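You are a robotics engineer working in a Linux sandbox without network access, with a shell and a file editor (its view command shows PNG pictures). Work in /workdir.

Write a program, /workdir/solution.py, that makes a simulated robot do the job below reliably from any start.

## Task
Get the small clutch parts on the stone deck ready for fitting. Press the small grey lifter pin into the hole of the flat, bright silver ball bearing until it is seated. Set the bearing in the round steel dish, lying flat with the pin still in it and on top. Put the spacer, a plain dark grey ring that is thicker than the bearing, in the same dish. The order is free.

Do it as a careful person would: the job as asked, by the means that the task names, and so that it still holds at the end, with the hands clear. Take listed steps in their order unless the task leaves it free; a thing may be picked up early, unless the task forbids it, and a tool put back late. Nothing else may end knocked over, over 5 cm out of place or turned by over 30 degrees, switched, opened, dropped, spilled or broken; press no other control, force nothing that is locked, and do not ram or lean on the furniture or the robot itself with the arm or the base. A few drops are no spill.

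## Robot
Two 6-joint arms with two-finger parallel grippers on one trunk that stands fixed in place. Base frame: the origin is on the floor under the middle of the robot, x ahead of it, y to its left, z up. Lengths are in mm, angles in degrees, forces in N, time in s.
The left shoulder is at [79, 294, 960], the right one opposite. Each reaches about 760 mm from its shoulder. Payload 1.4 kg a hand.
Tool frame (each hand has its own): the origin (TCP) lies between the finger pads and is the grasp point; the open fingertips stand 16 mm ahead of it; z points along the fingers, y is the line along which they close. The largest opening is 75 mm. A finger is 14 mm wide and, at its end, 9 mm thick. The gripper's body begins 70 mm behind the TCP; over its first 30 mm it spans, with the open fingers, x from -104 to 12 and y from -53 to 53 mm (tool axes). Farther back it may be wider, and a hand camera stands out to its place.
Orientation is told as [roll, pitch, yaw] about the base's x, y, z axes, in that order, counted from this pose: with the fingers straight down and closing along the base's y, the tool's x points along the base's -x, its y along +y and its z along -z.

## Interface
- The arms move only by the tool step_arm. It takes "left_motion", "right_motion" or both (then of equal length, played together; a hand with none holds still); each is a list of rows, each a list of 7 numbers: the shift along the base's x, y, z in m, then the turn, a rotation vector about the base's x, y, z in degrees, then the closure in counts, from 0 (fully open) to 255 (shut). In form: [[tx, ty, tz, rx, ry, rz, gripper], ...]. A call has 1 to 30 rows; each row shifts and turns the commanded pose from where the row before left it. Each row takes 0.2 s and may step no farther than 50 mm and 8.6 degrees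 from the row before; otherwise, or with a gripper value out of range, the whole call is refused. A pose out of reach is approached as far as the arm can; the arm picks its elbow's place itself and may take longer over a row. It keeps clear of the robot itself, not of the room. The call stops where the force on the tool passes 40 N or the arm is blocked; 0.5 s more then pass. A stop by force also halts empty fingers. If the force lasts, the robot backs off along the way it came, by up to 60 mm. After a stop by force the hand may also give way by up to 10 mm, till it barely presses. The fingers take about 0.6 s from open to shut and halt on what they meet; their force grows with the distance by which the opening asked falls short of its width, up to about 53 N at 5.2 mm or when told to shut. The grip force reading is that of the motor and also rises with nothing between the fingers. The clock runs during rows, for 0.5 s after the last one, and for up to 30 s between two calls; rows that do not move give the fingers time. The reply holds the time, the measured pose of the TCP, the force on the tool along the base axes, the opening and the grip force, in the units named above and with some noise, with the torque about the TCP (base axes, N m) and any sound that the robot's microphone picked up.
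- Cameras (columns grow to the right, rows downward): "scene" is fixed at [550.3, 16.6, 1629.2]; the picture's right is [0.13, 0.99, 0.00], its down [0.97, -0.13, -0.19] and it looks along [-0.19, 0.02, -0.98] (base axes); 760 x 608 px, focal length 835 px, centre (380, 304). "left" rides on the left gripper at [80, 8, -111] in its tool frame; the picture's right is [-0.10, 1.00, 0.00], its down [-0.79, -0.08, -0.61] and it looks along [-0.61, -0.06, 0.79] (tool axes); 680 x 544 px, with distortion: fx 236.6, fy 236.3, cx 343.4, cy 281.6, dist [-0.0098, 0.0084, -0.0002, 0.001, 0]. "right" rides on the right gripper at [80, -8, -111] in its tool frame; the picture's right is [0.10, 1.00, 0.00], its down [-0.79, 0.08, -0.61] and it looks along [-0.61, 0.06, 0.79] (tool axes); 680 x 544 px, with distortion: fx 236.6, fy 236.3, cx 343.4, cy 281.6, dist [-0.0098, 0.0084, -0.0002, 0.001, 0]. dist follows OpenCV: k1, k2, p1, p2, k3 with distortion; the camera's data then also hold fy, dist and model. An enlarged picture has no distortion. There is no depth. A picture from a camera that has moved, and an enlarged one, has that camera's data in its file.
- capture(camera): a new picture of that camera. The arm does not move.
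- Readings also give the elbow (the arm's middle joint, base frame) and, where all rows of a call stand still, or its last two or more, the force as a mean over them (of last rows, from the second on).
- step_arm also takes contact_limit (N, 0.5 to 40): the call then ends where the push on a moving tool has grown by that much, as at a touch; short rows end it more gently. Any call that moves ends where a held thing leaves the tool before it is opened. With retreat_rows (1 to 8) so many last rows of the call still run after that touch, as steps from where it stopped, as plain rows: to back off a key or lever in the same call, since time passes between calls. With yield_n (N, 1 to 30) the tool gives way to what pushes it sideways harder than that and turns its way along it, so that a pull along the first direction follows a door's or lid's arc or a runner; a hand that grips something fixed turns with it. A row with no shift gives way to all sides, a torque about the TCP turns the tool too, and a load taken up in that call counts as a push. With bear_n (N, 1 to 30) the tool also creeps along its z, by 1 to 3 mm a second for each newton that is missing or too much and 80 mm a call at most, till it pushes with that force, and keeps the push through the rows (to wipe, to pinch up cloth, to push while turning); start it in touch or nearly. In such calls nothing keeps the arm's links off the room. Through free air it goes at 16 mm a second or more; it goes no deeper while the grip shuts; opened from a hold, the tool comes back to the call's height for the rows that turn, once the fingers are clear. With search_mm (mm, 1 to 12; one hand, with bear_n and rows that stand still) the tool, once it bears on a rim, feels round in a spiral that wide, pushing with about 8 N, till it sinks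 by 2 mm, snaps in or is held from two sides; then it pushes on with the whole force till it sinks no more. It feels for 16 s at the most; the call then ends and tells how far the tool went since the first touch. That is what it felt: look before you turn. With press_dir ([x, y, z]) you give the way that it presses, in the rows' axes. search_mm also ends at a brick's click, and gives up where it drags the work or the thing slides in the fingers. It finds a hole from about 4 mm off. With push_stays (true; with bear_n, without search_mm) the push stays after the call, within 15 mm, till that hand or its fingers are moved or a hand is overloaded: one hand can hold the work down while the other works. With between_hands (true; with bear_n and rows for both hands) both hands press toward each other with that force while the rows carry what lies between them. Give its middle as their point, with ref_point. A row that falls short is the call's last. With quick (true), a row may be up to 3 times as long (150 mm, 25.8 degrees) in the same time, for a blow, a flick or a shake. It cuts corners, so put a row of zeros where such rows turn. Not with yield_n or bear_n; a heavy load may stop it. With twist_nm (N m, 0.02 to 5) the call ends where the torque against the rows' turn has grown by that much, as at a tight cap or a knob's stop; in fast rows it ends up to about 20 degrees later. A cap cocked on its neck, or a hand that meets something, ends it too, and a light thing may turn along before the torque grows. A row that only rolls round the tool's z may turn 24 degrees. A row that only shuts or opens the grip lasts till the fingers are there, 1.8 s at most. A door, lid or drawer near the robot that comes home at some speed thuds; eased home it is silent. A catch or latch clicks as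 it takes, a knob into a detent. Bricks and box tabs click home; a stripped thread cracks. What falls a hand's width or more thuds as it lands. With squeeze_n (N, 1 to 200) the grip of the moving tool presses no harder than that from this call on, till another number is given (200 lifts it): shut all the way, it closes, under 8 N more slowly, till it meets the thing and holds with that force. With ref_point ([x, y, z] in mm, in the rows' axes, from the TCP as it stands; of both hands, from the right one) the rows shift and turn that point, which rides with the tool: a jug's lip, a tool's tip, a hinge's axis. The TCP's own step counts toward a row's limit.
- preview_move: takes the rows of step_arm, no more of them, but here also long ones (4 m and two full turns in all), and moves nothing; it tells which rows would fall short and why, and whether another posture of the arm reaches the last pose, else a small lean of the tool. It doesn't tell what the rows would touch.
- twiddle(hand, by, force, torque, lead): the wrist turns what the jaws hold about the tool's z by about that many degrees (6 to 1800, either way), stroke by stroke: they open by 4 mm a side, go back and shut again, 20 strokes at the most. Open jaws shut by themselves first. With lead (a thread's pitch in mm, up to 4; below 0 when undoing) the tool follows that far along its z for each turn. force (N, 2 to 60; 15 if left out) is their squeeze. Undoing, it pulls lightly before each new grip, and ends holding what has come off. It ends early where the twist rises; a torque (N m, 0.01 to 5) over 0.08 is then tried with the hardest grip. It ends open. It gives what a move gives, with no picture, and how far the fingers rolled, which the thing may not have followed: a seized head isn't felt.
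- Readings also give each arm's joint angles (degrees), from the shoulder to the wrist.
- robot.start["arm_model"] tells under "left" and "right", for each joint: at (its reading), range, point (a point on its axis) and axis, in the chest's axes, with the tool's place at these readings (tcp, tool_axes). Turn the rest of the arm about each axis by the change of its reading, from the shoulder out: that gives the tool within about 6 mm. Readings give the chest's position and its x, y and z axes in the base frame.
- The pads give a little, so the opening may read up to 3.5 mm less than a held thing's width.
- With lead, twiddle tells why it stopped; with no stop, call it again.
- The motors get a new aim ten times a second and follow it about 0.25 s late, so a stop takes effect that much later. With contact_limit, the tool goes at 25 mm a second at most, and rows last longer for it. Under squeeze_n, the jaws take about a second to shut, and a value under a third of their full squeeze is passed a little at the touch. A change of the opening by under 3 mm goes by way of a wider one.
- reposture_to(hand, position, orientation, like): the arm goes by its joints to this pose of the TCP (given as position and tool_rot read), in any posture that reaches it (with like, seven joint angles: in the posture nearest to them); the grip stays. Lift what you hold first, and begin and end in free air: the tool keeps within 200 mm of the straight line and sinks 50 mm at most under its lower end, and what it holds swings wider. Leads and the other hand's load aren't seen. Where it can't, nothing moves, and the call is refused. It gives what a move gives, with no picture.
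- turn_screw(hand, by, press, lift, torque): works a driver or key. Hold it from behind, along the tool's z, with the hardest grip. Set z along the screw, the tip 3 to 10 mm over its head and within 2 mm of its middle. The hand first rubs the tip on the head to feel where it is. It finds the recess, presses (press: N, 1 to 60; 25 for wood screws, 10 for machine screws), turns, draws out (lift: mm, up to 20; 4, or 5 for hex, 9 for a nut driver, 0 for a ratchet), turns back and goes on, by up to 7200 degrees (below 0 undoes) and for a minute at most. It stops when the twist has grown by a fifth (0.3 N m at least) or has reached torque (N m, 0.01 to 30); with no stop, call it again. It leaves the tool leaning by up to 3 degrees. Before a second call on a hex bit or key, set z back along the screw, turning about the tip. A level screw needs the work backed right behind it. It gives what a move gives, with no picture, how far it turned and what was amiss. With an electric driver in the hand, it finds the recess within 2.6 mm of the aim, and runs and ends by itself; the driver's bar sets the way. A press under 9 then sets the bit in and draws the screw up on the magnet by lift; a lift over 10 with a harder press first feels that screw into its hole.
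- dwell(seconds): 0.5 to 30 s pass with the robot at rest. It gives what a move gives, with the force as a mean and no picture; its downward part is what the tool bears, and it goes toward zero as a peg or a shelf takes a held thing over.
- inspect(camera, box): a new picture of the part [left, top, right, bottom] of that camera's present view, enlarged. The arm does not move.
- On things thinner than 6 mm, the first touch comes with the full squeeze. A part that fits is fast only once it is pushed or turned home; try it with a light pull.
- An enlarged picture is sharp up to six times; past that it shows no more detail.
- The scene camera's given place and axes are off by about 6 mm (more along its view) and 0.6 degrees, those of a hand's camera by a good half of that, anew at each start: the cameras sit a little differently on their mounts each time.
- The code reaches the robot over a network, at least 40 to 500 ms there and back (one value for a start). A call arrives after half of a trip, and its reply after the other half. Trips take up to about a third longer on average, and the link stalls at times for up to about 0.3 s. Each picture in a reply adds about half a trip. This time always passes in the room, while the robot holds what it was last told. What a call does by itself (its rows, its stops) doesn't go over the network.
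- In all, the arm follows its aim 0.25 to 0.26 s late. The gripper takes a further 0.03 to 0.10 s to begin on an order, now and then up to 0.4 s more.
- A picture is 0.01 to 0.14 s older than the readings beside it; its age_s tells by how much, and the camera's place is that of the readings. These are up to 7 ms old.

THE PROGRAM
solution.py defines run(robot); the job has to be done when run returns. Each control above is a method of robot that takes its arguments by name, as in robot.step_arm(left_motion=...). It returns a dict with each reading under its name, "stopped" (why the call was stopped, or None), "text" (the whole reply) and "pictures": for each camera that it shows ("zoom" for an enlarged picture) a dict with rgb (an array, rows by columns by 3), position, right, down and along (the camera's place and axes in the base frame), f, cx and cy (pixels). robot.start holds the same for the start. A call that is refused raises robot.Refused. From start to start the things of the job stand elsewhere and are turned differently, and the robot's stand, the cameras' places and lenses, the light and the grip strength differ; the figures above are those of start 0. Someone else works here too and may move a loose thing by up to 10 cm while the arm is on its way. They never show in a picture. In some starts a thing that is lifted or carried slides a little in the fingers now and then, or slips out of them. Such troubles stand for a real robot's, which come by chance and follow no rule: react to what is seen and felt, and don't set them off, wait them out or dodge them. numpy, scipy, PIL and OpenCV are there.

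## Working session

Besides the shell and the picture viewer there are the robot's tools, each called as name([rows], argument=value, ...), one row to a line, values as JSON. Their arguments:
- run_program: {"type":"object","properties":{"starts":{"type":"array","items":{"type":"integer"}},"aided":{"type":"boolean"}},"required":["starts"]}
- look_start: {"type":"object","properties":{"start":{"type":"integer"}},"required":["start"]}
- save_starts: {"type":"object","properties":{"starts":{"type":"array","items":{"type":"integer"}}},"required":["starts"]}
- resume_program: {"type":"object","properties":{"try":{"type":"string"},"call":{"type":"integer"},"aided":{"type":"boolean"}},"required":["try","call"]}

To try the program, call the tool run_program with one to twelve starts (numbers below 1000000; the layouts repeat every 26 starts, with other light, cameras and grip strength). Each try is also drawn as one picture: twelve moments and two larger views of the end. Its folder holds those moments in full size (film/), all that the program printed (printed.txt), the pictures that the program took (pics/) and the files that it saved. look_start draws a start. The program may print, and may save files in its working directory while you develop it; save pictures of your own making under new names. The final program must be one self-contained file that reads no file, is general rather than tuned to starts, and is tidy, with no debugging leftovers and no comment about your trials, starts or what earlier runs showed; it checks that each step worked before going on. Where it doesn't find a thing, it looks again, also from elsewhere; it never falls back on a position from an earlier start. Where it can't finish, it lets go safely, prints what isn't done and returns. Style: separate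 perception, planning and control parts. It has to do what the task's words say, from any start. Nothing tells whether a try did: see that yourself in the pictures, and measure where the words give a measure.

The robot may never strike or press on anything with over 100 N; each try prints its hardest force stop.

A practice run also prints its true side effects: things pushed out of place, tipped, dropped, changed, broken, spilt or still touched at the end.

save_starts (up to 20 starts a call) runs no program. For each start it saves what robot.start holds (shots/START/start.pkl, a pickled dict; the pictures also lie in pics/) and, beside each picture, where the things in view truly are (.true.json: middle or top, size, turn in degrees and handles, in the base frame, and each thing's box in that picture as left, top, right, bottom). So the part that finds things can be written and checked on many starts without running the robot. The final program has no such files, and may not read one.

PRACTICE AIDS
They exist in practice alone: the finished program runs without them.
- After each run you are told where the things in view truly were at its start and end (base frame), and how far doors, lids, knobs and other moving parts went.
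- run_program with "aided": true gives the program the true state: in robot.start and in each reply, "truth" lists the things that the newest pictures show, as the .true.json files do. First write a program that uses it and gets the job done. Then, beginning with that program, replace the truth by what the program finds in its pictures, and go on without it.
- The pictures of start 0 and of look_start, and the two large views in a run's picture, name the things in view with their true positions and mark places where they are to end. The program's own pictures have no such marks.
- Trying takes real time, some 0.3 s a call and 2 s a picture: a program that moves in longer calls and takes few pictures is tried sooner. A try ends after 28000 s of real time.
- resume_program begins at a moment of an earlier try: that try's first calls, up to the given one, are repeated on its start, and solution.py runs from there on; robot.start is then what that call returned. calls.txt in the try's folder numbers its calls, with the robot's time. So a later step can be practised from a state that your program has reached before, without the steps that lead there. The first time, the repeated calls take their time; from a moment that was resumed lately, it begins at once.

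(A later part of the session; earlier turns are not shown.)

```bash
cd /workdir && cat src/p0_geom.py src/p1_view.py src/p2_shapes.py
```

```text
import copy
import re
from dataclasses import dataclass, replace
from functools import partial

import cv2
import numpy as np
from scipy.optimize import least_squares
from scipy.spatial.distance import cdist
from scipy.spatial.transform import Rotation

DECK = 720.0
UP = np.array([0.0, 0.0, 1.0])
FINGERS_DOWN = np.diag([-1.0, 1.0, -1.0])


class Trouble(Exception):
    """A step did not work out; the text tells how."""


class Link:
    """The robot's controls, with an ear for the snap of the pin in its seat."""

    def __init__(self, robot):
        self.robot, self.start = robot, robot.start
        self.heard_snap = False

    def call(self, control, **arguments):
        try:
            reply = getattr(self.robot, control)(**arguments)
        except self.robot.Refused as refusal:
            raise Trouble("%s was refused: %s" % (control, refusal))
        self.heard_snap |= bool(re.search("heard:.*snap", reply["text"]))
        return reply


# ======================================================================================
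# Geometry
# ======================================================================================

def unit(v):
    return v / np.linalg.norm(v, axis=-1, keepdims=True)


def turn(vector):
    """Rotation matrix of a rotation vector in degrees."""
    x, y, z = np.radians(vector)
    angle = np.sqrt(x * x + y * y + z * z)
    if angle < 1e-12:
        return np.eye(3)
    cross = np.array([[0, -z, y], [z, 0, -x], [-y, x, 0]]) / angle
    return np.eye(3) + np.sin(angle) * cross + (1 - np.cos(angle)) * cross @ cross


def turn_vector(matrix):
    return Rotation.from_matrix(matrix).as_rotvec(degrees=True)


def frame(position, axes=None):
    pose = np.eye(4)
    pose[:3, 3] = position
    if axes is not None:
        pose[:3, :3] = axes
    return pose


def inverse(pose):
    return frame(-pose[:3, 3] @ pose[:3, :3], pose[:3, :3].T)


def apply(pose, points):
    return np.asarray(points, float) @ pose[:3, :3].T + pose[:3, 3]


def nudged(pose, step):
    """The pose shifted by step[:3] and turned about its own origin by step[3:]."""
    return frame(pose[:3, 3] + step[:3], turn(step[3:]) @ pose[:3, :3])


def difference(goal, pose):
    """The step by which pose is nudged into goal."""
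    return np.r_[goal[:3, 3] - pose[:3, 3], turn_vector(goal[:3, :3] @ pose[:3, :3].T)]


def angle_between(a, b):
    return np.degrees(np.arccos(np.clip(unit(a) @ unit(b), -1, 1)))


def level(heading):
    """Horizontal unit vector at that many degrees from the base's x."""
    return np.array([np.cos(np.radians(heading)), np.sin(np.radians(heading)), 0.0])


def heading_of(vector):
    return np.degrees(np.arctan2(vector[1], vector[0]))


def on_deck(point, height=0.0):
    return np.array([point[0], point[1], DECK + height])


def apart(a, b):
    """Distance of two points as seen from above."""
    return float(np.hypot(a[0] - b[0], a[1] - b[1]))


def raised(pose, height):
    return frame(pose[:3, 3] + height * UP, pose[:3, :3])


def heading_gap(a, b):
    return abs((a - b + 180) % 360 - 180)

# ======================================================================================
# Perception: pictures, and the deck's grain as a map
# ======================================================================================

class View:
    """A picture with its lens and its camera's pose (axes: right, down, along)."""

    def __init__(self, picture):
        axes = np.array([picture["right"], picture["down"], picture["along"]]).T
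        self.pose = frame(picture["position"], Rotation.from_matrix(axes).as_matrix())
        self.focal = np.array([picture["f"], picture.get("fy", picture["f"])])
        self.centre = np.array([picture["cx"], picture["cy"]]) - 0.5
        self.distortion = picture.get("dist")
        self.rgb = np.asarray(picture["rgb"], np.float32)
        self.shade = blur(np.log(self.rgb + 12), 0.8)
        self.size = np.array(self.rgb.shape[1::-1])

    @property
    def eye(self):
        return self.pose[:3, 3]

    def seen_from(self, pose):
        other = copy.copy(self)
        other.pose = pose
        return other

    def pixels(self, points):
        local = (points - self.eye) @ self.pose[:3, :3]
        flat = np.clip(local[..., :2] / np.maximum(local[..., 2:], 1e-3), -3, 3)
        if self.distortion is not None:
            k1, k2, p1, p2, k3 = self.distortion[:5]
            x, y = flat[..., 0], flat[..., 1]
            r2 = x * x + y * y
            radial = 1 + r2 * (k1 + r2 * (k2 + r2 * k3))
            flat = np.stack([x * radial + 2 * p1 * x * y + p2 * (r2 + 2 * x * x),
                             y * radial + 2 * p2 * x * y + p1 * (r2 + 2 * y * y)], -1)
        return flat * self.focal + self.centre

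    def shows(self, pixels, margin=2):
        return np.all((pixels >= margin) & (pixels < self.size - 1 - margin), axis=-1)

    def point_at(self, pixel, height):
        """Where a pixel's ray meets the level plane at that height (undistorted views)."""
        ray = self.pose[:3, :3] @ np.r_[(pixel - self.centre) / self.focal, 1]
        return self.eye + ray * (height - self.eye[2]) / ray[2]

    def scale_at(self, point):
        """Pixels per millimetre."""
        return self.focal[0] / max((point - self.eye) @ self.pose[:3, 2], 1.0)


def sample(image, pixels):
    pixels = pixels.astype(np.float32)
    return cv2.remap(image, pixels[..., 0], pixels[..., 1], cv2.INTER_LINEAR,
                     borderMode=cv2.BORDER_REPLICATE)


def blur(image, sigma):
    return cv2.GaussianBlur(image, (0, 0), sigma)


def peak_offset(before, peak, after):
    """Where a parabola through three samples has its top, from the middle one."""
    return np.clip(0.5 * (before - after) / np.minimum(before - 2 * peak + after, -1e-9), -1, 1)


class Eye:
    """A camera at its present pose, and the pictures that it can take from there."""

    def __init__(self, link, camera, pose=None):
        self.link, self.camera = link, camera
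        self.lens = View(link.start["pictures"][camera])
        if pose is not None:
            self.lens = self.lens.seen_from(pose)

    def wide(self):
        picture = self.link.call("capture", camera=self.camera)["pictures"][self.camera]
        return View(picture).seen_from(self.lens.pose)

    def close_up(self, point, span):
        """An enlarged picture of so many mm round a point."""
        size = self.lens.size
        width = np.clip(span * self.lens.scale_at(point), size[0] / 6, size[0])
        half = width / 2 * size / size[0]
        middle = np.clip(self.lens.pixels(point), half, size - half)
        box = np.r_[middle - half, middle + half].round().tolist()
        picture = self.link.call("inspect", camera=self.camera, box=box)["pictures"]["zoom"]
        return View(picture).seen_from(self.lens.pose)


GRID_CORNER, GRID_SHAPE = np.array([300, -520]), np.array([560, 1040])
GRID = np.dstack([*(np.indices(GRID_SHAPE) + GRID_CORNER[:, None, None]),
                  np.full(GRID_SHAPE, DECK)])


def from_above(view, height=0.0, cells=GRID):
    """The picture laid on a level plane, 1 mm a cell, and where it is sharp enough there."""
    points = cells + height * UP
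    pixels = view.pixels(points)
    blurring = ((points - view.eye) ** 2).sum(axis=2) / view.focal[0]
    sharp = blurring < 3.0 * (view.eye[2] - DECK - height)
    return sample(view.rgb, pixels), view.shows(pixels) & sharp


class DeckMap:
    """The deck from straight above, made from a scene picture.

    Its frame is the one in which the job is planned. A hand camera finds its own pose in
    it by the stone's grain, which makes up for the errors of the arm's readings.
    """

    def __init__(self, scene, front):
        self.front = front    # the least x at which both cameras agreed on stone
        colour, self.known = from_above(scene)
        self.grain = self.grain_of(colour)

    @staticmethod
    def grain_of(colour):
        shade = np.log(colour.mean(axis=2) + 5)
        return np.clip(blur(shade, 1.5) - blur(shade, 6), -0.04, 0.04)

    def matches(self, view, half, reach):
        """Deck points as the view's pose puts them, and where the map has the same grain."""
        middle = (view.eye[:2] + 120 * unit(view.pose[:2, 2]) - GRID_CORNER).astype(int)
        low, high = np.maximum(middle - 260, 0), np.minimum(middle + 260, GRID_SHAPE)
        window = np.s_[low[0]:high[0], low[1]:high[1]]
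        cells, mapped = GRID[window], self.grain[window]
        colour, usable = from_above(view, cells=cells)
        grain, usable = self.grain_of(colour), usable & self.known[window]
        seen, found = [], []
        wide = half + reach
        for i in range(wide, cells.shape[0] - wide, half):
            for j in range(wide, cells.shape[1] - wide, half):
                patch = np.s_[i - half:i + half + 1, j - half:j + half + 1]
                if not usable[patch].all():
                    continue
                fit = cv2.matchTemplate(mapped[i - wide:i + wide + 1, j - wide:j + wide + 1],
                                        grain[patch], cv2.TM_CCOEFF_NORMED)
                a, b = np.unravel_index(fit.argmax(), fit.shape)
                if fit[a, b] > 0.55 and 0 < a < 2 * reach and 0 < b < 2 * reach:
                    shift = [a - reach + peak_offset(*fit[a - 1:a + 2, b]),
                             b - reach + peak_offset(*fit[a, b - 1:b + 2]), 0]
                    seen.append(cells[i, j])
                    found.append(cells[i, j] + shift)
        return np.array(seen), np.array(found)

    def camera_pose(self, view, rough):
        """The true pose of a hand camera, or None. With rough, view.pose may be far off."""
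        for half, reach in ((22, 45), (20, 10), (16, 4))[0 if rough else 1:]:
            seen, found = self.matches(view, half, reach)
            if len(seen) < 12:
                return None
            _, agree = cv2.findHomography(seen[:, :2], found[:, :2], cv2.RANSAC, 0.5 + reach / 15)
            if agree is None or agree.sum() < 12:
                return None
            agree = agree.ravel() > 0
            rays, found = seen[agree] - view.eye, found[agree]

            def misses(step):
                eye, turned = view.eye + step[:3], rays @ turn(step[3:]).T
                return (eye + turned * (DECK - eye[2]) / turned[:, 2:] - found)[:, :2].ravel()

            solved = least_squares(misses, np.zeros(6), loss="soft_l1", f_scale=0.3)
            view = view.seen_from(nudged(view.pose, solved.x))
        spread = np.linalg.svd(found - found.mean(axis=0))[1][1] / np.sqrt(len(found))
        if len(found) < 25 or spread < 18 or np.median(np.abs(solved.fun)) > 0.4:
            return None
        self.front = min(self.front, np.sort(found[:, 0])[3])
        return view.pose



# ======================================================================================
# Perception: the parts and the fingers, found by their edges
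# ======================================================================================

@dataclass(frozen=True)
class Shape:
    """A turned part, standing on its foot with its axis along z."""

    name: str
    solids: tuple         # cylinders (radius, bottom, top) that hide what is behind them
    rims: tuple           # circular edges (radius, height)
    grip: tuple = ()      # where it is held when it stands: (radius, the fingertips' height)
    waist: float = 0.0    # the height of its widest part, where it is held when it lies
    tilts: tuple = ()     # the angles at which it comes to rest when it has fallen over
    steady: float = 45.0  # the tilt from which it safely falls back on its foot

    @property
    def radius(self):
        return max(radius for radius, _ in self.rims)

    @property
    def height(self):
        return max(height for _, height in self.rims)

    def span_at(self, tilt):
        """The heights of its lowest and highest points over the middle of its foot."""
        radii, heights = np.maximum(self.rims, 0).T
        middles, slants = heights * np.cos(np.radians(tilt)), radii * np.sin(np.radians(tilt))
        return (middles - slants).min(), (middles + slants).max()

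    def hides(self, points, eye):
        """Which points lie behind the part; all in the part's own frame."""
        rays = eye - points
        a = np.maximum((rays[:, :2] ** 2).sum(axis=1), 1e-9)
        b = (points[:, :2] * rays[:, :2]).sum(axis=1)
        rise = np.where(np.abs(rays[:, 2]) < 1e-6, 1e-6, rays[:, 2])
        hidden = np.zeros(len(points), bool)
        for radius, bottom, top in self.solids:
            root = b * b - a * ((points[:, :2] ** 2).sum(axis=1) - (radius - 0.15) ** 2)
            half = np.sqrt(np.maximum(root, 0))
            slab = np.sort([(bottom + 0.15 - points[:, 2]) / rise,
                            (top - 0.15 - points[:, 2]) / rise], axis=0)
            enter = np.maximum.reduce([(-b - half) / a, slab[0], np.zeros(len(points))])
            hidden |= (root > 0) & (np.minimum((half - b) / a, slab[1]) > enter)
        return hidden

    def outline(self, eye):
        """Points on the edges that show from eye, and the edges' directions there."""
        spacing = 1.0
        points, along = [], []
        for radius, height in self.rims:
            a = np.linspace(0, 2 * np.pi, int(2 * np.pi * radius / spacing), endpoint=False)
            points.append(np.c_[radius * np.cos(a), radius * np.sin(a), np.full(len(a), height)])
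            along.append(np.c_[-np.sin(a), np.cos(a), np.zeros(len(a))])
        off_axis = np.hypot(eye[0], eye[1])
        step = spacing * np.linalg.norm(eye) / max(off_axis, 1e-3)
        for radius, bottom, top in self.solids:
            heights = np.arange(bottom + 0.5 + step / 2, top - 0.5, step)
            for side in (-1, 1) if off_axis > 2 * radius else ():
                graze = level(heading_of(eye) + side * np.degrees(np.arccos(radius / off_axis)))
                points.append(radius * graze + heights[:, None] * UP)
                along.append(np.tile(UP, (len(heights), 1)))
        points, along = np.vstack(points), np.vstack(along)
        shown = ~self.hides(points, eye)
        return points[shown], along[shown]


PIN = Shape("pin", ((5.9, 0, 7), (9.4, 7, 9.5), (3.95, 9.5, 20.8)),
            ((5.5, -0.2), (5.9, 6.6), (9.4, 6.9), (9.4, 9.5), (3.95, 10.4), (3.9, 20.9), (2.8, 22)),
            grip=(3.95, 12.0), waist=8.5, tilts=(62, 78, 97, 117), steady=22)
BEARING = Shape("bearing", ((13.9, 0, 7.2),),
                ((13.7, -0.2), (13.9, 7.4), (11.4, 7.35), (8.5, 7.35), (6.2, 7.35)),
                grip=(14, 1.8), waist=4.0, tilts=(90,))
FITTED = Shape("bearing with the pin", ((13.9, 0, 7.2), (9.4, 7.2, 10.5), (3.95, 10.5, 21.8)),
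               ((13.7, -0.2), (13.9, 7.4), (11.4, 7.35), (9.4, 7.9), (9.4, 10.5), (3.95, 11.4),
                (3.9, 21.9), (2.8, 23)),
               grip=(3.95, 13.0), waist=4.0, tilts=(90, 124))
SPACER = Shape("spacer", ((14.9, 0, 13.2),),
               ((14.6, -0.3), (14.9, 13.4), (14.3, 14), (9.0, 14), (8.35, 13.4)),
               grip=(15, 4.0), waist=7.0, tilts=(90,))
PARTS = (SPACER, FITTED, PIN, BEARING)
DISH = Shape("dish", (), ((74.5, 41.3), (63.5, 10.0)))
DISH_FLOOR = 14.0    # the height at which parts rest in the dish
BEARING_TOP = 8.0


@dataclass
class Thing:
    """A part at its pose, and the share of its edges that a picture bore out."""

    shape: Shape
    pose: np.ndarray
    share: float = 0.0

    @property
    def axis(self):
        return self.pose[:3, 2]

    @property
    def tilt(self):
        return angle_between(self.axis, UP)

    @property
    def stands(self):
        return self.tilt < 15

    @property
    def foot(self):
        return self.pose[:3, 3]

    @property
    def middle(self):
        return self.foot + self.axis * self.shape.height / 2

    @property
    def bottom(self):
        return self.foot[2] + self.shape.span_at(self.tilt)[0]

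    @property
    def top(self):
        return self.foot[2] + self.shape.span_at(self.tilt)[1]

    def moved_by(self, pose):
        return Thing(self.shape, pose @ self.pose, self.share)


def resting(shape, point, tilt=0, heading=0):
    """A thing whose middle is over a point of the surface on which it rests."""
    axes = turn([0, 0, heading]) @ turn([0, tilt, 0])
    foot = point - axes[:, 2] * [1, 1, 0] * shape.height / 2
    return Thing(shape, frame(foot - (shape.span_at(tilt)[0] if tilt else 0) * UP, axes))


def edge_pixels(view, pose, points, along):
    """Where edge points of a thing at that pose fall in the picture, and the edges' normals."""
    pixels = view.pixels(apply(pose, points))
    ahead = unit(view.pixels(apply(pose, points + 0.05 * along)) - pixels + 1e-9)
    return pixels, np.c_[-ahead[:, 1], ahead[:, 0]]


def nearest_edges(shade, pixels, normals, reach):
    """For each pixel: how far along its normal a clear edge lies, and that edge's contrast."""
    steps = np.arange(-reach - 1.5, reach + 1.6, 0.5)
    line = pixels[:, None] + steps[:, None] * normals[:, None]
    sideways = normals[:, None, ::-1] * [1, -1]
    profile = sum(sample(shade, line + k * sideways) for k in (-1.5, 0, 1.5)) / 3
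    slope = np.linalg.norm(profile[:, 2:] - profile[:, :-2], axis=2)
    middle, steps = slope[:, 1:-1], steps[2:-2]
    peaks = middle * (middle >= slope[:, :-2]) * (middle > slope[:, 2:])
    best = (np.minimum(peaks, 0.12) * np.exp(-(steps / reach) ** 2 * 1.5)).argmax(axis=1)
    rows = np.arange(len(pixels))
    fine = peak_offset(slope[rows, best], slope[rows, best + 1], slope[rows, best + 2])
    return steps[best] + 0.5 * fine, peaks[rows, best]


def fit_edges(view, outline, pose, slack):
    """Moves a thing until its edges lie on those of the picture.

    outline(pose) gives the edges in the thing's frame. slack tells how far the pose may be
    off: along x, y, z in mm and about them in degrees. Returns the pose and the share of
    the edges that the picture bears out.
    """
    first = pose
    scale = view.scale_at(pose[:3, 3])
    for reach in np.maximum(np.array([1.2, 0.8, 0.5, 0.35, 0.35]) * scale, 1.5):
        points, along = outline(pose)
        pixels, normals = edge_pixels(view, pose, points, along)
        inside = view.shows(pixels)
        if inside.sum() < 20:
            return first, 0.0
        points, pixels, normals = points[inside], pixels[inside], normals[inside]
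        offsets, contrast = nearest_edges(view.shade, pixels, normals, reach)
        trust = np.clip((contrast - 0.015) / 0.04, 0, 1)
        slopes = np.column_stack([
            ((view.pixels(apply(nudged(pose, 0.01 * e), points)) - pixels) * normals).sum(axis=1)
            for e in np.eye(6)]) / 0.01
        prior = 1 / np.asarray(slack, float) ** 2
        step = np.zeros(6)
        for _ in range(5):
            misses = offsets - slopes @ step
            weights = trust / (1 + (misses / (0.4 * reach)) ** 2) ** 2 / 8
            step = np.linalg.solve(slopes.T @ (slopes * weights[:, None]) + np.diag(prior),
                                   slopes.T @ (weights * offsets) + prior * difference(first, pose))
        pose = nudged(pose, step)
    near = np.abs(offsets - slopes @ step) < max(0.3 * scale, 0.8)
    lengths = 1 / np.exp(-cdist(pixels, pixels, "sqeuclidean") / scale ** 2).sum(axis=1)
    return pose, float(np.average(trust * near, weights=lengths) * inside.mean())


def edge_field(shade):
    """A picture's edges as vectors at twice their angle, no longer than one."""
    dx, dy = (cv2.Scharr(shade, cv2.CV_32F, *order) / 32 for order in ((1, 0), (0, 1)))
    field = np.dstack([(dx * dx - dy * dy).sum(axis=2), (2 * dx * dy).sum(axis=2)])
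    return field / (np.linalg.norm(field, axis=2, keepdims=True) + 0.06 ** 2)


def likeness(field, spots, normals):
    """For each cell, how well edges at these spots from it agree with the edge field."""
    spots = np.round(spots).astype(int)
    half = np.abs(spots).max() + 1
    stamp = np.zeros((2 * half + 1, 2 * half + 1, 2), np.float32)
    doubled = np.c_[normals[:, 0] ** 2 - normals[:, 1] ** 2, 2 * normals[:, 0] * normals[:, 1]]
    np.add.at(stamp, (spots[:, 1] + half, spots[:, 0] + half), doubled / len(spots))
    return sum(cv2.filter2D(field[..., k], -1, stamp[..., k], borderType=cv2.BORDER_CONSTANT)
               for k in (0, 1))


class Finder:
    """Looks for outlines, up to size mm in radius, within so many mm of a point."""

    def __init__(self, view, point, within, size=20):
        self.view, self.scale = view, view.scale_at(point)
        self.shrink = min(1.0, 2 / self.scale)
        half = int((within + size) * self.scale * self.shrink)
        steps = np.arange(-half, half + 1) / self.shrink
        offsets = np.dstack(np.meshgrid(steps, steps))
        self.cells = view.pixels(point) + offsets
        self.beyond = np.linalg.norm(offsets, axis=2) > within * self.scale
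        shade = sample(blur(view.shade, 0.3 / self.shrink), self.cells)
        self.field = edge_field(shade) * view.shows(self.cells)[..., None]

    def search(self, outline, pose, middle, level_only):
        """Shifts the pose, level or across the view, to the best match: (score, pose)."""
        pixels, normals = edge_pixels(self.view, pose, *outline(pose))
        origin = self.view.pixels(middle)
        score = likeness(self.field, (pixels - origin) * self.shrink, normals)
        score[self.beyond] = -1
        best = np.unravel_index(score.argmax(), score.shape)
        if level_only:
            shift = self.view.point_at(self.cells[best], middle[2]) - middle
        else:
            shift = self.view.pose[:3, :2] @ (self.cells[best] - origin) / self.scale
        return float(score[best]), frame(shift) @ pose

    def best_of(self, guesses, slack, level_only=True, fitted=3):
        """The one of the guessed things that the picture bears out best, fitted to it."""
        def outline(shape):
            return lambda pose: shape.outline(apply(inverse(pose), self.view.eye))

        matches = [(*self.search(outline(guess.shape), guess.pose, guess.middle, level_only),
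                    guess.shape) for guess in guesses]
        matches.sort(key=lambda match: -match[0])
        return max((Thing(shape, *fit_edges(self.view, outline(shape), pose, slack))
                    for _, pose, shape in matches[:fitted]), key=lambda thing: thing.share)


STANDING_SLACK = (5, 5, 0.7, 0.3, 0.3, 0.01)
LYING_SLACK = (5, 5, 1.2, 8, 8, 8)
HELD_SLACK = (1.5, 0.7, 1.5, 1, 4, 1)

FINGER_EDGE = np.array([[6.0, 1.2, 15.3], [6.0, 2.44, 15.2], [5.8, 3.0, 14.6],
                        [5.9, 7.6, -11.6], [6.2, 14.8, -29.5]])


def fingers_in(view, gap):
    """Where the open fingers show in a view posed in the tool's frame: (pose, share)."""
    points, along = [], []
    for side in (-1, 1):
        corners = (FINGER_EDGE + [0, gap / 2, 0]) * [1, side, 1]
        for a, b, count in zip(corners, corners[1:], (4, 3, 25, 20)):
            points += [a + (b - a) * (i + 0.5) / count for i in range(count)]
            along += [unit(b - a)] * count

    def outline(_):
        return np.array(points), np.array(along)

    _, pose = Finder(view, np.zeros(3), 9, gap / 2 + 35).search(outline, np.eye(4), np.zeros(3), False)
    return fit_edges(view, outline, pose, (4, 4, 4, 0.35, 0.35, 0.35))
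```

```bash
cd /workdir && cat src/p3_scene.py src/p4_kin.py
```

```text
# ======================================================================================
# Perception: what lies where on the deck
# ======================================================================================

SURE = 0.55   # the share of a part's edges that has to show


def cell_of(point):
    """The column and row of a point in the pictures from above."""
    return tuple(int(v) for v in (point[:2] - GRID_CORNER)[::-1])


def steepness(colour, sigma):
    shade = blur(np.log(colour + 12), sigma)
    squares = sum(cv2.Scharr(shade, cv2.CV_32F, *order) ** 2 for order in ((1, 0), (0, 1)))
    return np.sqrt(squares.mean(axis=2)) / 32


def find_dish(view):
    """The dish, by its two circles, or None."""
    angles = np.linspace(0, 2 * np.pi, 400)
    normals = np.c_[np.cos(angles), np.sin(angles)]
    score = 0
    for radius, height in DISH.rims:
        colour, sharp = from_above(view, height)
        field = edge_field(blur(np.log(colour + 12), 1.0)) * sharp[..., None]
        score = score + blur(likeness(field, radius * normals, normals), 1.0) / 2
    best = np.unravel_index(score.argmax(), score.shape)
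    return Thing(DISH, frame(GRID[best]), score[best]) if score[best] > 0.25 else None


def in_dish(point, dish):
    return dish is not None and apart(point, dish.foot) < DISH.rims[1][0]


def surface_at(point, dish):
    """The point of the deck or of the dish's floor under a point."""
    return on_deck(point, DISH_FLOOR if in_dish(point, dish) else 0)


def traced(view, circles, thickness):
    """A mask, seen from above, of level circles (middle, radius) as the view shows them."""
    mask = np.zeros(GRID_SHAPE, np.uint8)
    for middle, radius in circles:
        stretch = (view.eye[2] - DECK) / (view.eye[2] - middle[2])
        centre = cell_of(view.eye + (middle - view.eye) * stretch)
        cv2.circle(mask, centre, int(radius * stretch), 1, thickness)
    return mask > 0


def blobs_in(view, dish, count):
    """The places where something small stands out from the stone, the clearest first."""
    def disc(outer, inner=-1):
        distance = np.hypot(*np.mgrid[-outer:outer + 1, -outer:outer + 1])
        inside = ((distance <= outer) & (distance > inner)).astype(np.float32)
        return inside / inside.sum()

    colour, sharp = from_above(view)
    busy = np.clip((steepness(colour, 0.8) - 0.015) / 0.03, 0, 1) * sharp
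    if dish is not None:
        busy[traced(view, [(dish.foot + h * UP, radius) for radius, h in DISH.rims], 11)] = 0
    score = cv2.filter2D(busy, -1, disc(13)) - cv2.filter2D(busy, -1, disc(30, 20))
    score[~sharp | (GRID[..., 0] < 350)] = 0
    places = []
    while len(places) < count and score.max() > 0.2:
        best = np.unravel_index(score.argmax(), score.shape)
        pixel = view.pixels(GRID[best])
        over_deck, over_dish = (view.point_at(pixel, DECK + 6 + floor) for floor in (0, DISH_FLOOR))
        places.append(surface_at(over_dish if in_dish(over_dish, dish) else over_deck, dish))
        cv2.circle(score, cell_of(GRID[best]), 20, 0, -1)
    return places


def bustle_round(view, thing):
    """The share of a thing's close surroundings in the picture that is taken up by edges."""
    outline = thing.shape.outline(apply(inverse(thing.pose), view.eye))
    pixels, _ = edge_pixels(view, thing.pose, *outline)
    scale = view.scale_at(thing.middle)
    outside = np.ones(view.size[::-1], np.uint8)
    cv2.fillConvexPoly(outside, cv2.convexHull(pixels.astype(np.int32)), 0)
    distance = cv2.distanceTransform(outside, cv2.DIST_L2, 3) / scale
    around = (distance > 1.5) & (distance < 9)
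    return (steepness(view.rgb, scale / 4)[around] * scale > 0.2).sum() / max(around.sum(), 1)


def recognise(view, place, shapes, fallen):
    """The likeliest part near a place, standing or fallen over. Edges round it count against it."""
    finder, found = Finder(view, place + 6 * UP, 16), []
    for shape in shapes:
        if fallen:
            thing = finder.best_of([resting(shape, place, tilt, heading) for tilt in shape.tilts
                                    for heading in range(0, 360, 15)], LYING_SLACK, fitted=4)
        else:
            thing = finder.best_of([resting(shape, place)], STANDING_SLACK)
        found.append(replace(thing, share=thing.share - 2 * bustle_round(view, thing)))
    return max(found, key=lambda thing: thing.share)


def missing_in(found):
    """The parts that are yet to be found. The pin and the bearing may have become one."""
    if FITTED in found:
        wanted = (SPACER,)
    elif PIN in found or BEARING in found:
        wanted = (SPACER, PIN, BEARING)
    else:
        wanted = PARTS
    return [shape for shape in wanted if shape not in found]


def clutter_in(view, things):
    """For each cell of the deck, how far off the nearest large unknown thing shows."""
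    colour, sharp = from_above(view)
    edges = (steepness(colour, 1.5) > 0.028) & sharp
    edges &= GRID[..., 0] > min(thing.foot[0] for thing in things)
    edges &= ~traced(view, [(on_deck(thing.middle, height), thing.shape.radius + 16)
                            for thing in things for height in (0, thing.top - DECK)], -1)
    free = np.ones(GRID_SHAPE, np.uint8)
    for contour in cv2.findContours(edges.astype(np.uint8), cv2.RETR_EXTERNAL,
                                    cv2.CHAIN_APPROX_SIMPLE)[0]:
        short, long = sorted(cv2.minAreaRect(contour)[1])
        if short > 25 and long > 50:
            cv2.fillConvexPoly(free, cv2.convexHull(contour), 0)
    return cv2.distanceTransform(free, cv2.DIST_L2, 3)

# ======================================================================================
# Planning: kinematics
# ======================================================================================

class Chain:
    """An arm's six joints, from the model that comes with the start."""

    JOINTS = [0, 1, 3, 4, 5, 6]
    WEIGHTS = np.array([1, 1, 1, 3.5, 3.5, 3.5])

    def __init__(self, start, hand):
        model = start["arm_model"][hand]
        chest = frame(start["chest position"])
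        self.zero = np.array(model["at"])[self.JOINTS]
        self.low, self.high = np.array(model["range"])[self.JOINTS].T
        self.points = apply(chest, model["point"])[self.JOINTS]
        self.axes = unit(np.array(model["axis"])[self.JOINTS])
        tool_axes = Rotation.from_matrix(np.array(model["tool_axes"]).T).as_matrix()
        self.tool = chest @ frame(model["tcp"], tool_axes)
        self.foot = self.points[0]
        self.wrist = apply(inverse(self.tool), self.points[3])
        self.stretch = np.linalg.norm(np.diff(self.points[1:4], axis=0), axis=1).sum()

    def pose_and_slopes(self, joints):
        """The tool's pose, and its step for a degree of each joint."""
        pose, axes, points = np.eye(4), [], []
        for axis, point, angle in zip(self.axes, self.points, joints - self.zero):
            axes.append(pose[:3, :3] @ axis)
            points.append(apply(pose, point))
            rotation = turn(axis * angle)
            pose = pose @ frame(point - rotation @ point, rotation)
        pose = pose @ self.tool
        return pose, np.hstack([np.radians(np.cross(axes, pose[:3, 3] - points)), axes]).T

    def pose(self, joints):
        return self.pose_and_slopes(joints)[0]

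    def solve(self, goal, joints, rounds=40):
        """Joint angles near the given ones for that pose, and by how much they miss it."""
        for _ in range(rounds):
            pose, slopes = self.pose_and_slopes(joints)
            miss = difference(goal, pose) * self.WEIGHTS
            if np.linalg.norm(miss) < 0.005:
                break
            slopes = slopes * self.WEIGHTS[:, None]
            step = np.linalg.solve(slopes.T @ slopes + 0.002 * np.eye(6), slopes.T @ miss)
            joints = np.clip(joints + step * min(1, 12 / np.abs(step).max()), self.low, self.high)
            joints[2] = max(joints[2], 18)
        return joints, np.linalg.norm(miss)

    def strain(self, goal):
        """A cost for how near to its limits the arm is at a pose; infinite beyond them."""
        if np.linalg.norm(apply(goal, self.wrist) - self.points[1]) > self.stretch + 45:
            return np.inf
        outward = heading_of(goal[:3, 3] - self.foot)
        roll = (heading_of(np.cross(goal[:3, 1], UP)) - outward + 180) % 360 - 180
        side = self.axes[0, 2]
        joints, miss = self.solve(goal, np.array([side * outward, 40, 90, 20, 90, -side * roll]), 15)
        if miss > 1 or np.any((joints < self.low + 7) | (joints > self.high - 7)):
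            return np.inf
        return 1.5 * max(0, 55 - joints[2]) + 10 * max(0, 35 - joints[2])


def hand_axes(heading, lean):
    """Fingers down, closing level, and leaning by so many degrees toward that heading."""
    return turn([0, 0, heading]) @ turn([0, -lean, 0]) @ FINGERS_DOWN
```

```bash
cd /workdir && cat src/p5_plan.py src/p6_arm.py
```

```text
# ======================================================================================
# Planning: grips, room for the hand, and routes
# ======================================================================================

LEANS = (22, 26, 18, 30, 14, 34, 38, 42, 46, 50, 53, 56)
RIGHTING_LEANS = (-32, -24, -14, -4, 8, 20, 32, 42, 50)
SWINGS = (0, 15, -15, 30, -30, 50, -50, 75, -75, 100, -100)
RELAY_COST = 60


def tips_at(point, heading, lean):
    """The tool's pose with the lower corner of the fingertips just short of a point."""
    side = 1 if lean >= 0 else -1
    axes = hand_axes(heading, lean)
    short = side * 7 * np.exp(-abs(lean) / 22)
    return frame(point - short * level(heading) - axes @ [6.5 * side, 0, 15.7], axes)


def grip_pose(thing, heading, lean):
    """A standing thing is gripped at its grip, higher at a low angle; a lying one at its waist."""
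    shape = thing.shape
    if thing.stands:
        return tips_at(thing.foot + (shape.grip[1] + 0.5 * max(0, lean - 50)) * UP, heading, lean)
    askew = np.sin(np.radians(heading - heading_of(thing.axis))) ** 2
    waist = thing.foot + (shape.waist + askew * (shape.height / 2 - shape.waist)) * thing.axis
    return tips_at(waist - min(7, waist[2] - thing.bottom - 2) * UP, heading, lean)


def width_of(thing):
    return 2 * (thing.shape.grip[0] if thing.stands else thing.shape.radius)


def lean_for(held):
    """The lean at which a thing, given in the tool's frame, is upright."""
    return np.degrees(np.arctan2(-held.axis[0], -held.axis[2]))


def put_pose(held, spot, heading, lean=None):
    """The tool's pose that sets a held thing on a spot: upright, unless a lean is given."""
    axes = hand_axes(heading, lean_for(held) if lean is None else lean)
    if lean is None:
        axes = turn(np.degrees(np.cross(axes @ held.axis, UP))) @ axes
    thing = held.moved_by(frame(np.zeros(3), axes))
    tips = min((axes @ [x, 0, 15.7])[2] for x in (-6.5, 6.5))
    return frame(spot - [*thing.middle[:2], min(thing.bottom, tips - 0.5)], axes)


def tipped_pose(held, bearing, heading, ahead, height, tip):
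    """The tool's pose with the pin's end that high over the bearing's top, and tipped.

    The pin is tipped about the edge of its end, and lies ahead of the hole toward that edge.
    """
    way = level(heading) * (-1 if lean_for(held) < 38 else 1)
    spot = bearing.foot + ahead * way + (BEARING_TOP + height) * UP
    edge = spot + PIN.solids[0][0] * way
    return frame(edge, turn(tip * np.cross(UP, way))) @ frame(-edge) @ put_pose(held, spot, heading)


def hand_points(gap):
    """Points all over the fingers, the gripper's body, the wrist and the camera."""
    points = []
    for z in (16, 8, 0, -10, -20, -30, -42, -52, -62, -80, -100):
        far, thick = (np.interp(-z, (-16, 0, 20, 42, 62), v)
                      for v in ((-7, -20, -40, -60, -104), (3, 6, 12, 22, 31)))
        outer = max(gap / 2 + thick, 50 if z < -62 else 0)
        points += [(x, y, z) for x in np.linspace(7, far, int(2 - far / 12))
                   for y in (gap / 2, -gap / 2, outer, -outer)]
    points += [(x, y, z) for z in range(-120, -250, -30) for x in (-90, -45, 0) for y in (-40, 40)]
    points += [(x, 0, -117) for x in range(10, 80, 12)]
    points += [(x, y, z) for x, z in ((72, -118), (85, -103), (102, -122), (87, -137))
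               for y in (-20, -7, 7, 20)]
    return np.array(points, float)


class Room:
    """What the hand has to keep clear of, and where there is space to put things down."""

    def __init__(self, scene, things, front):
        self.scene, self.things, self.front = scene, things, front
        self.clutter = clutter_in(scene, things.values())

    def from_dish(self, points):
        (rim, top), (floor, low) = DISH.rims
        out = np.linalg.norm(points[:, :2] - self.things[DISH].foot[:2], axis=1)
        height = points[:, 2] - DECK
        inside = np.minimum(np.interp(height, (low, top), (floor, rim - 3)) - out, 99)
        return np.where(height > top, np.hypot(out - rim, height - top),
                        np.maximum(inside, out - rim))

    def from_parts(self, points, without):
        distance = np.full(len(points), 99.0)
        for shape, thing in self.things.items():
            if shape is not DISH and shape not in without:
                radius = shape.radius + (0 if thing.stands else 3)
                out = np.linalg.norm(points[:, :2] - thing.middle[:2], axis=1) - radius
                distance = np.minimum(distance, np.maximum(out, points[:, 2] - thing.top))
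        return distance

    def from_clutter(self, points):
        eye = self.scene.eye
        cells = eye + (points - eye) * (eye[2] - DECK) / (eye[2] - points[:, 2:])
        rows, columns = np.clip(cells[:, :2] - GRID_CORNER, 0, GRID_SHAPE - 1).astype(int).T
        return np.where(points[:, 2] < DECK + 190, self.clutter[rows, columns], 99)

    def is_open(self, place):
        """Whether a place is on the deck and free of large unknown things."""
        return place[0] > self.front - 15 and self.from_clutter(place[None])[0] > 5

    def crowding(self, pose, hand, without, watched=None):
        """A cost for how tight it is round the hand, and for a blocked view of a point."""
        points = apply(pose, hand)
        firm = min(self.from_dish(points).min(), points[hand[:, 2] < -10, 2].min() - DECK)
        if firm < 3:
            return np.inf
        cost = (6 * max(0, 12 - firm) + 6 * max(0, 9 - self.from_parts(points, without).min())
                + 4 * max(0, 20 - self.from_clutter(points).min()))
        if watched is not None:
            cost += min(8 * max(0, 6 - self.sight_gap(pose, watched, without)), 60)
        return cost

    def sight_gap(self, pose, point, without):
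        """How narrowly the hand camera's line of sight to a point passes other things."""
        sight = np.linspace(point, apply(pose, [80, 0, -111]), 40)
        return min(self.from_dish(sight).min(), self.from_parts(sight, without).min() + 3)

    def lift_for(self, start, goal, hand, held):
        """How far over two poses the hand and its load pass clear from one to the other."""
        rim = [held.shape.radius * level(a) for a in range(0, 360, 45)]
        body = np.vstack([hand, apply(held.pose, rim)])
        step = difference(goal, start)
        way = np.vstack([apply(nudged(start, share * step), body) for share in np.linspace(0, 1, 40)])
        for lift in range(22, 90, 4):
            points = way + lift * UP
            gaps = self.from_dish(points), self.from_parts(points, [held.shape]), points[:, 2] - DECK
            if np.min(gaps) > 13:
                break
        return lift

    def dish_spots(self, shape):
        """Places on the dish's floor, as (cost, spot), that leave room for a second part."""
        spots = [surface_at(self.things[DISH].foot, self.things[DISH]) + radius * level(heading)
                 for radius in (24, 34) for heading in range(0, 360, 30)]
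        gaps = self.from_parts(np.array(spots), [shape]) - shape.radius
        return [(2 * max(0, 16 - gap) + apart(spot, self.things[DISH].foot) - 24, spot)
                for spot, gap in zip(spots, gaps) if gap > 5]

    def deck_spots(self, shape, cost_of, count):
        """Free places on the deck, well apart: those with the least cost_of(places)."""
        spots = GRID[::10, ::10].reshape(-1, 3)
        spots = spots[(spots[:, 0] > self.front + 28) & (np.abs(spots[:, 1]) < 330)]
        spots = spots[(self.from_parts(spots, [shape]) > 42) & (self.from_clutter(spots) > 60)
                      & (np.linalg.norm(spots - self.things[DISH].foot, axis=1) > 122)]
        costs = cost_of(spots) + 40 * ~self.scene.shows(self.scene.pixels(spots), 25)
        chosen = []
        for spot in spots[np.argsort(costs)]:
            if len(chosen) < count and all(apart(spot, other) > 35 for other in chosen):
                chosen.append(spot)
        return chosen


@dataclass
class Choice:
    """Where and how the hand takes a thing or puts it down."""

    cost: float
    spot: np.ndarray
    heading: float
    lean: float = None


@dataclass
class Route:
    cost: float
    arm: object
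    thing: Thing
    pick: Choice
    put: Choice


def lean_cost(lean):
    return abs(lean - 22) + 3 * max(0, lean - 34)


def cheapest(arm, options, crowding):
    """The best of (choice, pose), with the arm's strain and crowding(choice, pose) added."""
    best = None
    for choice, pose in sorted(options, key=lambda option: option[0].cost):
        if best is not None and choice.cost >= best.cost:
            break
        cost, limit = choice.cost + crowding(choice, pose), np.inf if best is None else best.cost
        if cost < limit:
            cost += arm.strain(pose)
        if cost < limit:
            best = replace(choice, cost=cost)
    return best


def best_pick(room, arm, thing, lean, headings):
    """The best of the headings (cost, heading) from which to grip a thing at that lean."""
    options = [(Choice(cost, thing.foot, heading, lean), grip_pose(thing, heading, lean))
               for cost, heading in headings]
    hand = hand_points(width_of(thing) + 17)
    return cheapest(arm, options, lambda _, pose: room.crowding(pose, hand, [thing.shape], thing.middle))


def headings_at(arm, point):
    return [(0.4 * abs(swing), arm.heading_to(point) + swing) for swing in SWINGS]


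def best_put(room, arm, held, goals, onto=None):
    """The best of the goals (cost, spot) for a held thing; onto is a part that it is to meet."""
    options = [(Choice(cost + swing_cost, spot, heading), put_pose(held, spot, heading))
               for cost, spot in goals for swing_cost, heading in headings_at(arm, spot)]
    hand = hand_points(2 * held.shape.grip[0] + 14)
    return cheapest(arm, options, lambda choice, pose: room.crowding(
        pose, hand, [held.shape, onto], choice.spot + 8 * UP if onto else None))


def best_route(room, arms, thing, goals, onto=None):
    """The arm, the grip and the goal by which a standing thing is moved best, or None."""
    best = None
    for lean in LEANS:
        for arm in arms:
            if not goals or best is not None and lean_cost(lean) + min(g[0] for g in goals) >= best.cost:
                continue
            pick = best_pick(room, arm, thing, lean, headings_at(arm, thing.middle))
            if pick is None:
                continue
            held = thing.moved_by(inverse(grip_pose(thing, pick.heading, lean)))
            put = best_put(room, arm, held, goals, onto=onto)
            if put is not None and (best is None or lean_cost(lean) + pick.cost + put.cost < best.cost):
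                best = Route(lean_cost(lean) + pick.cost + put.cost, arm, thing, pick, put)
    return best


def relay_goals(room, arms, thing, partner, route_from):
    """Places on the deck from which the job goes on well, with what route_from(spot) costs.

    They are sought within easy reach of the arm that is nearest to the partner.
    """
    def beyond(spots, point, radius):
        foot = min((arm.chain.foot for arm in arms), key=lambda foot: apart(foot, point))
        return np.maximum(np.linalg.norm(spots[:, :2] - foot[:2], axis=1) - radius, 0)

    def cost_of(spots):
        return (beyond(spots, partner.foot, 530) + 0.5 * beyond(spots, thing.foot, 550)
                + 0.05 * np.linalg.norm(spots - on_deck(thing.foot), axis=1))

    routes = [(route_from(spot), spot) for spot in room.deck_spots(thing.shape, cost_of, 5)]
    return [(RELAY_COST + (600 if route is None else route.cost) + 0.03 * apart(spot, thing.foot), spot)
            for route, spot in routes]


def relays_to_dish(room, arms, thing):
    return relay_goals(room, arms, thing, room.things[DISH], lambda spot: best_route(
        room, arms, resting(thing.shape, spot), room.dish_spots(thing.shape)))


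def first_of(*routes):
    return min((route for route in routes if route is not None),
               key=lambda route: route.cost, default=None)


def route_to_dish(room, arms, thing):
    """Straight into the dish if that goes well, else to the deck for another grip."""
    route = best_route(room, arms, thing, room.dish_spots(thing.shape))
    if route is not None and route.cost < RELAY_COST:
        return route
    return first_of(route, best_route(room, arms, thing, relays_to_dish(room, arms, thing)))


def seat_in(bearing):
    return [(0, bearing.foot + 1.0 * UP)]


def route_to_join(room, arms):
    """The pin's route into the bearing, or a route that first brings one of them nearer.

    Returns the route, and whether it is the one into the bearing.
    """
    def joining(pin, bearing):
        return best_route(room, arms, pin, seat_in(bearing), onto=BEARING)

    def relay(thing, partner, route_from):
        return best_route(room, arms, thing, relay_goals(room, arms, thing, partner, route_from))

    pin, bearing = room.things[PIN], room.things[BEARING]
    route = direct = joining(pin, bearing)
    if route is None or route.cost > RELAY_COST:
        route = first_of(route, relay(bearing, pin, lambda spot: joining(pin, resting(BEARING, spot))))
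    if route is None or route.cost > 3 * RELAY_COST:
        route = first_of(route, relay(pin, bearing, lambda spot: joining(resting(PIN, spot), bearing)))
    return route, route is direct


def releases_near(room, arm, thing):
    """The ways in which an arm can let a thing go on free deck close to its shoulder."""
    def cost_of(spots):
        far = np.linalg.norm(spots - on_deck(arm.chain.foot), axis=1) - 440
        return (np.maximum(far, 0) + 2 * np.maximum(room.front + 45 - spots[:, 0], 0)
                + 0.2 * np.linalg.norm(spots - on_deck(thing.middle), axis=1))

    hand, releases = hand_points(2 * thing.shape.radius + 16), []
    for spot in room.deck_spots(thing.shape, cost_of, 3):
        for swing_cost, heading in headings_at(arm, spot):
            for lean in RIGHTING_LEANS:
                pose = tips_at(spot + 2 * UP, heading, lean)
                cost = 0.3 * (swing_cost + room.crowding(pose, hand, [thing.shape]) + arm.strain(pose))
                if np.isfinite(cost):
                    releases.append(Choice(cost, spot, heading, lean))
    return releases


def best_release(arm, held, releases):
    """The release after which a thing stands, or else lies with its top toward the arm."""
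    def weighed(put):
        axis = hand_axes(put.heading, put.lean) @ held.axis
        tilt = angle_between(axis, UP)
        if held.shape in (BEARING, SPACER):
            tilt = min(tilt, 180 - tilt)
        if tilt > held.shape.steady:
            tilt = 150 + 0.3 * tilt + 0.5 * heading_gap(heading_of(-axis), arm.heading_to(put.spot))
        return replace(put, cost=put.cost + tilt)

    return min(map(weighed, releases), key=lambda put: put.cost, default=None)


def route_to_right(room, arms, thing):
    """How a fallen thing is stood up by leaning the hand, or is laid ready for that."""
    routes = []
    for arm in arms:
        picks = [best_pick(room, arm, thing, lean, [(cost, heading_of(thing.axis) + half + askew)])
                 for lean in RIGHTING_LEANS for half in (0, 180)
                 for cost, askew in ((0, 0), (25, 14), (25, -14), (50, 90), (90, 45), (90, -45))]
        picks = [pick for pick in picks if pick is not None]
        releases = releases_near(room, arm, thing) if picks else []
        for pick in picks if releases else []:
            held = thing.moved_by(inverse(grip_pose(thing, pick.heading, pick.lean)))
            put = best_release(arm, held, releases)
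            routes.append(Route(0.6 * pick.cost + put.cost, arm, thing, pick, put))
    return first_of(*routes)


# ======================================================================================
# Control: one arm
# ======================================================================================

class Arm:
    """An arm that is moved by its true pose in the deck map's frame.

    The joints' readings have offsets, which the hand camera measures against the map. The
    joints also stop short of their aim, by a lag that friction sets for each direction.
    """

    FRICTION = np.array([0.15, 0.6, 0.22, 0.12, 0.08, 0.1])
    GIVE = 3.28 / np.array([80, 80, 80, 10, 10, 10])    # degrees for 1 N on a lever of 1 mm a degree
    OFFSET_SPREAD = np.array([1, 1, 1, 3, 3, 3, 6, 6, 3])
    FULL_GAP = 75.0

    def __init__(self, link, hand):
        self.link, self.hand = link, hand
        self.chain = Chain(link.start, hand)
        self.read(link.start)
        self.aim = self.joints.copy()
        self.closure = 0
        self.push = 0.0
        self.sag = np.zeros(6)
        self.offsets = np.zeros(6)
        self.anchor = np.eye(4)
        self.sightings = []
        camera = View(link.start["pictures"][hand]).pose
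        self.mount = inverse(self.chain.pose(self.joints)) @ camera
        self.held = None    # the thing between the fingers, in the tool's frame

    def read(self, reply):
        """Takes in a reply. The joint angles are sharpened by the finer tool pose."""
        name = self.hand + "_"
        joints = np.array(reply[name + "joint angles"])[Chain.JOINTS]
        axes = Rotation.from_euler("xyz", reply[name + "tool_rot"], degrees=True).as_matrix()
        pose, slopes = self.chain.pose_and_slopes(joints)
        miss = difference(frame(reply[name + "position"], axes @ FINGERS_DOWN), pose)
        weights = np.array([0.5, 0.5, 0.5, 1, 1, 1])
        slopes = slopes * weights[:, None]
        self.joints = joints + np.linalg.solve(slopes.T @ slopes + np.eye(6),
                                               slopes.T @ (miss * weights))
        self.gap = reply[name + "finger_gap"]

    @property
    def pose(self):
        return self.anchor @ self.chain.pose(self.joints + self.offsets)

    @property
    def eye(self):
        return Eye(self.link, self.hand, self.pose @ self.mount)

    def heading_to(self, point):
        return heading_of(point - self.chain.foot)

    def strain(self, goal):
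        return self.chain.strain(inverse(self.anchor) @ goal)

    def miss(self, goal):
        return np.linalg.norm(goal[:3, 3] - self.pose[:3, 3])

    def calibrate_mount(self):
        """Corrects the camera's place on the hand by where the open fingers show."""
        view = self.eye.close_up(apply(self.pose, [6, 0, 0]), self.gap + 55)
        fingers, share = fingers_in(view.seen_from(self.mount), self.gap)
        if share > 0.7:
            self.mount = inverse(fingers) @ self.mount
        return share > 0.7

    def calibrate(self, camera):
        """Fits the joint offsets to the camera poses seen, and the anchor to the newest."""
        self.sightings = self.sightings[-11:] + [(self.joints.copy(), camera)]
        to_tool = inverse(self.mount)

        def misses(x):
            steps = [difference(seen @ to_tool, frame(x[6:]) @ self.chain.pose(joints + x[:6]))
                     / [1, 1, 1, 0.25, 0.25, 0.25] for joints, seen in self.sightings]
            return np.concatenate(steps + [x / self.OFFSET_SPREAD])

        self.offsets = least_squares(misses, np.r_[self.offsets, 0, 0, 0], max_nfev=6).x[:6]
        self.anchor = camera @ to_tool @ inverse(self.chain.pose(self.joints + self.offsets))

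    def send(self, aims):
        """Plays joint aims as rows of the tool."""
        rows, pose = [], self.chain.pose(self.aim)
        for aim in aims:
            step = difference(self.chain.pose(aim), pose)
            parts = 1 + int(max(np.linalg.norm(step[:3]) / 48, np.linalg.norm(step[3:]) / 8.3))
            rows += [[*(step / parts / [1000, 1000, 1000, 1, 1, 1]).tolist(), self.closure]] * parts
            pose = nudged(pose, step)
        for first in range(0, len(rows), 30):
            reply = self.link.call("step_arm", **{self.hand + "_motion": rows[first:first + 30]})
            self.read(reply)
            if reply["stopped"] or "out of reach" in reply["text"]:
                self.aim, self.push = self.joints.copy(), 0.0
                raise Trouble("the %s arm was stopped: %s" % (self.hand, reply["stopped"] or "out of reach"))
        self.aim = aims[-1].copy()

    def follow(self, legs, speed):
        """Straight legs (pose, downward push in N) that start and end gently, at so many mm/s.

        Each joint's aim is ahead by its lag, and by the give with which it makes the push.
        Returns by how much the joints fall short at the end.
        """
        start, path, pushes = self.pose, [self.joints + self.offsets], [self.push]
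        for goal, push in legs:
            step = difference(goal, start)
            length = max(np.linalg.norm(step[:3]), 5 * np.linalg.norm(step[3:]))
            count = int(max(4, 1 + 1.3 * length / (0.2 * speed), abs(push - pushes[-1])))
            shares = (1 - np.cos(np.pi * np.arange(1, count + 1) / count)) / 2
            for share in shares:
                pose = inverse(self.anchor) @ nudged(start, share * step)
                joints, miss = self.chain.solve(pose, path[-1])
                path.append(joints)
            if miss > 18:
                raise Trouble("a pose is out of the %s arm's reach" % self.hand)
            start = goal
            pushes += list(pushes[-1] + shares * (push - pushes[-1]))
        rises = np.array([self.chain.pose_and_slopes(joints)[1][2] for joints in path])
        path = np.array(path) - self.offsets
        travel = np.diff(path, axis=0)
        way = np.sign(travel) * np.clip(np.abs(travel).sum(axis=0) / 0.15, 0, 1)
        aims = (path + self.sag + self.FRICTION * np.vstack([way[0], way])
                - np.array(pushes)[:, None] * rises * self.GIVE)
        self.send([*aims, aims[-1]])
        self.push = pushes[-1]
        return path[-1] - self.joints

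    def move(self, goal, speed):
        """A move through free air. What it falls short by teaches the sag."""
        self.sag += 0.5 * np.clip(self.follow([(goal, 0)], speed), -1.5, 1.5)

    def settle(self, goal, tolerance, tries=5):
        """Moves to a pose close by, and again while the joints stick too far off it."""
        for _ in range(tries):
            self.move(goal, 25)
            if self.miss(goal) < tolerance:
                return

    def open_to(self, gap):
        self.closure = int(round(np.clip(255 * (1 - gap / self.FULL_GAP), 0, 255)))
        self.send([self.aim] * 4)

    def shut(self):
        self.closure = 255
        self.send([self.aim] * 8)
```

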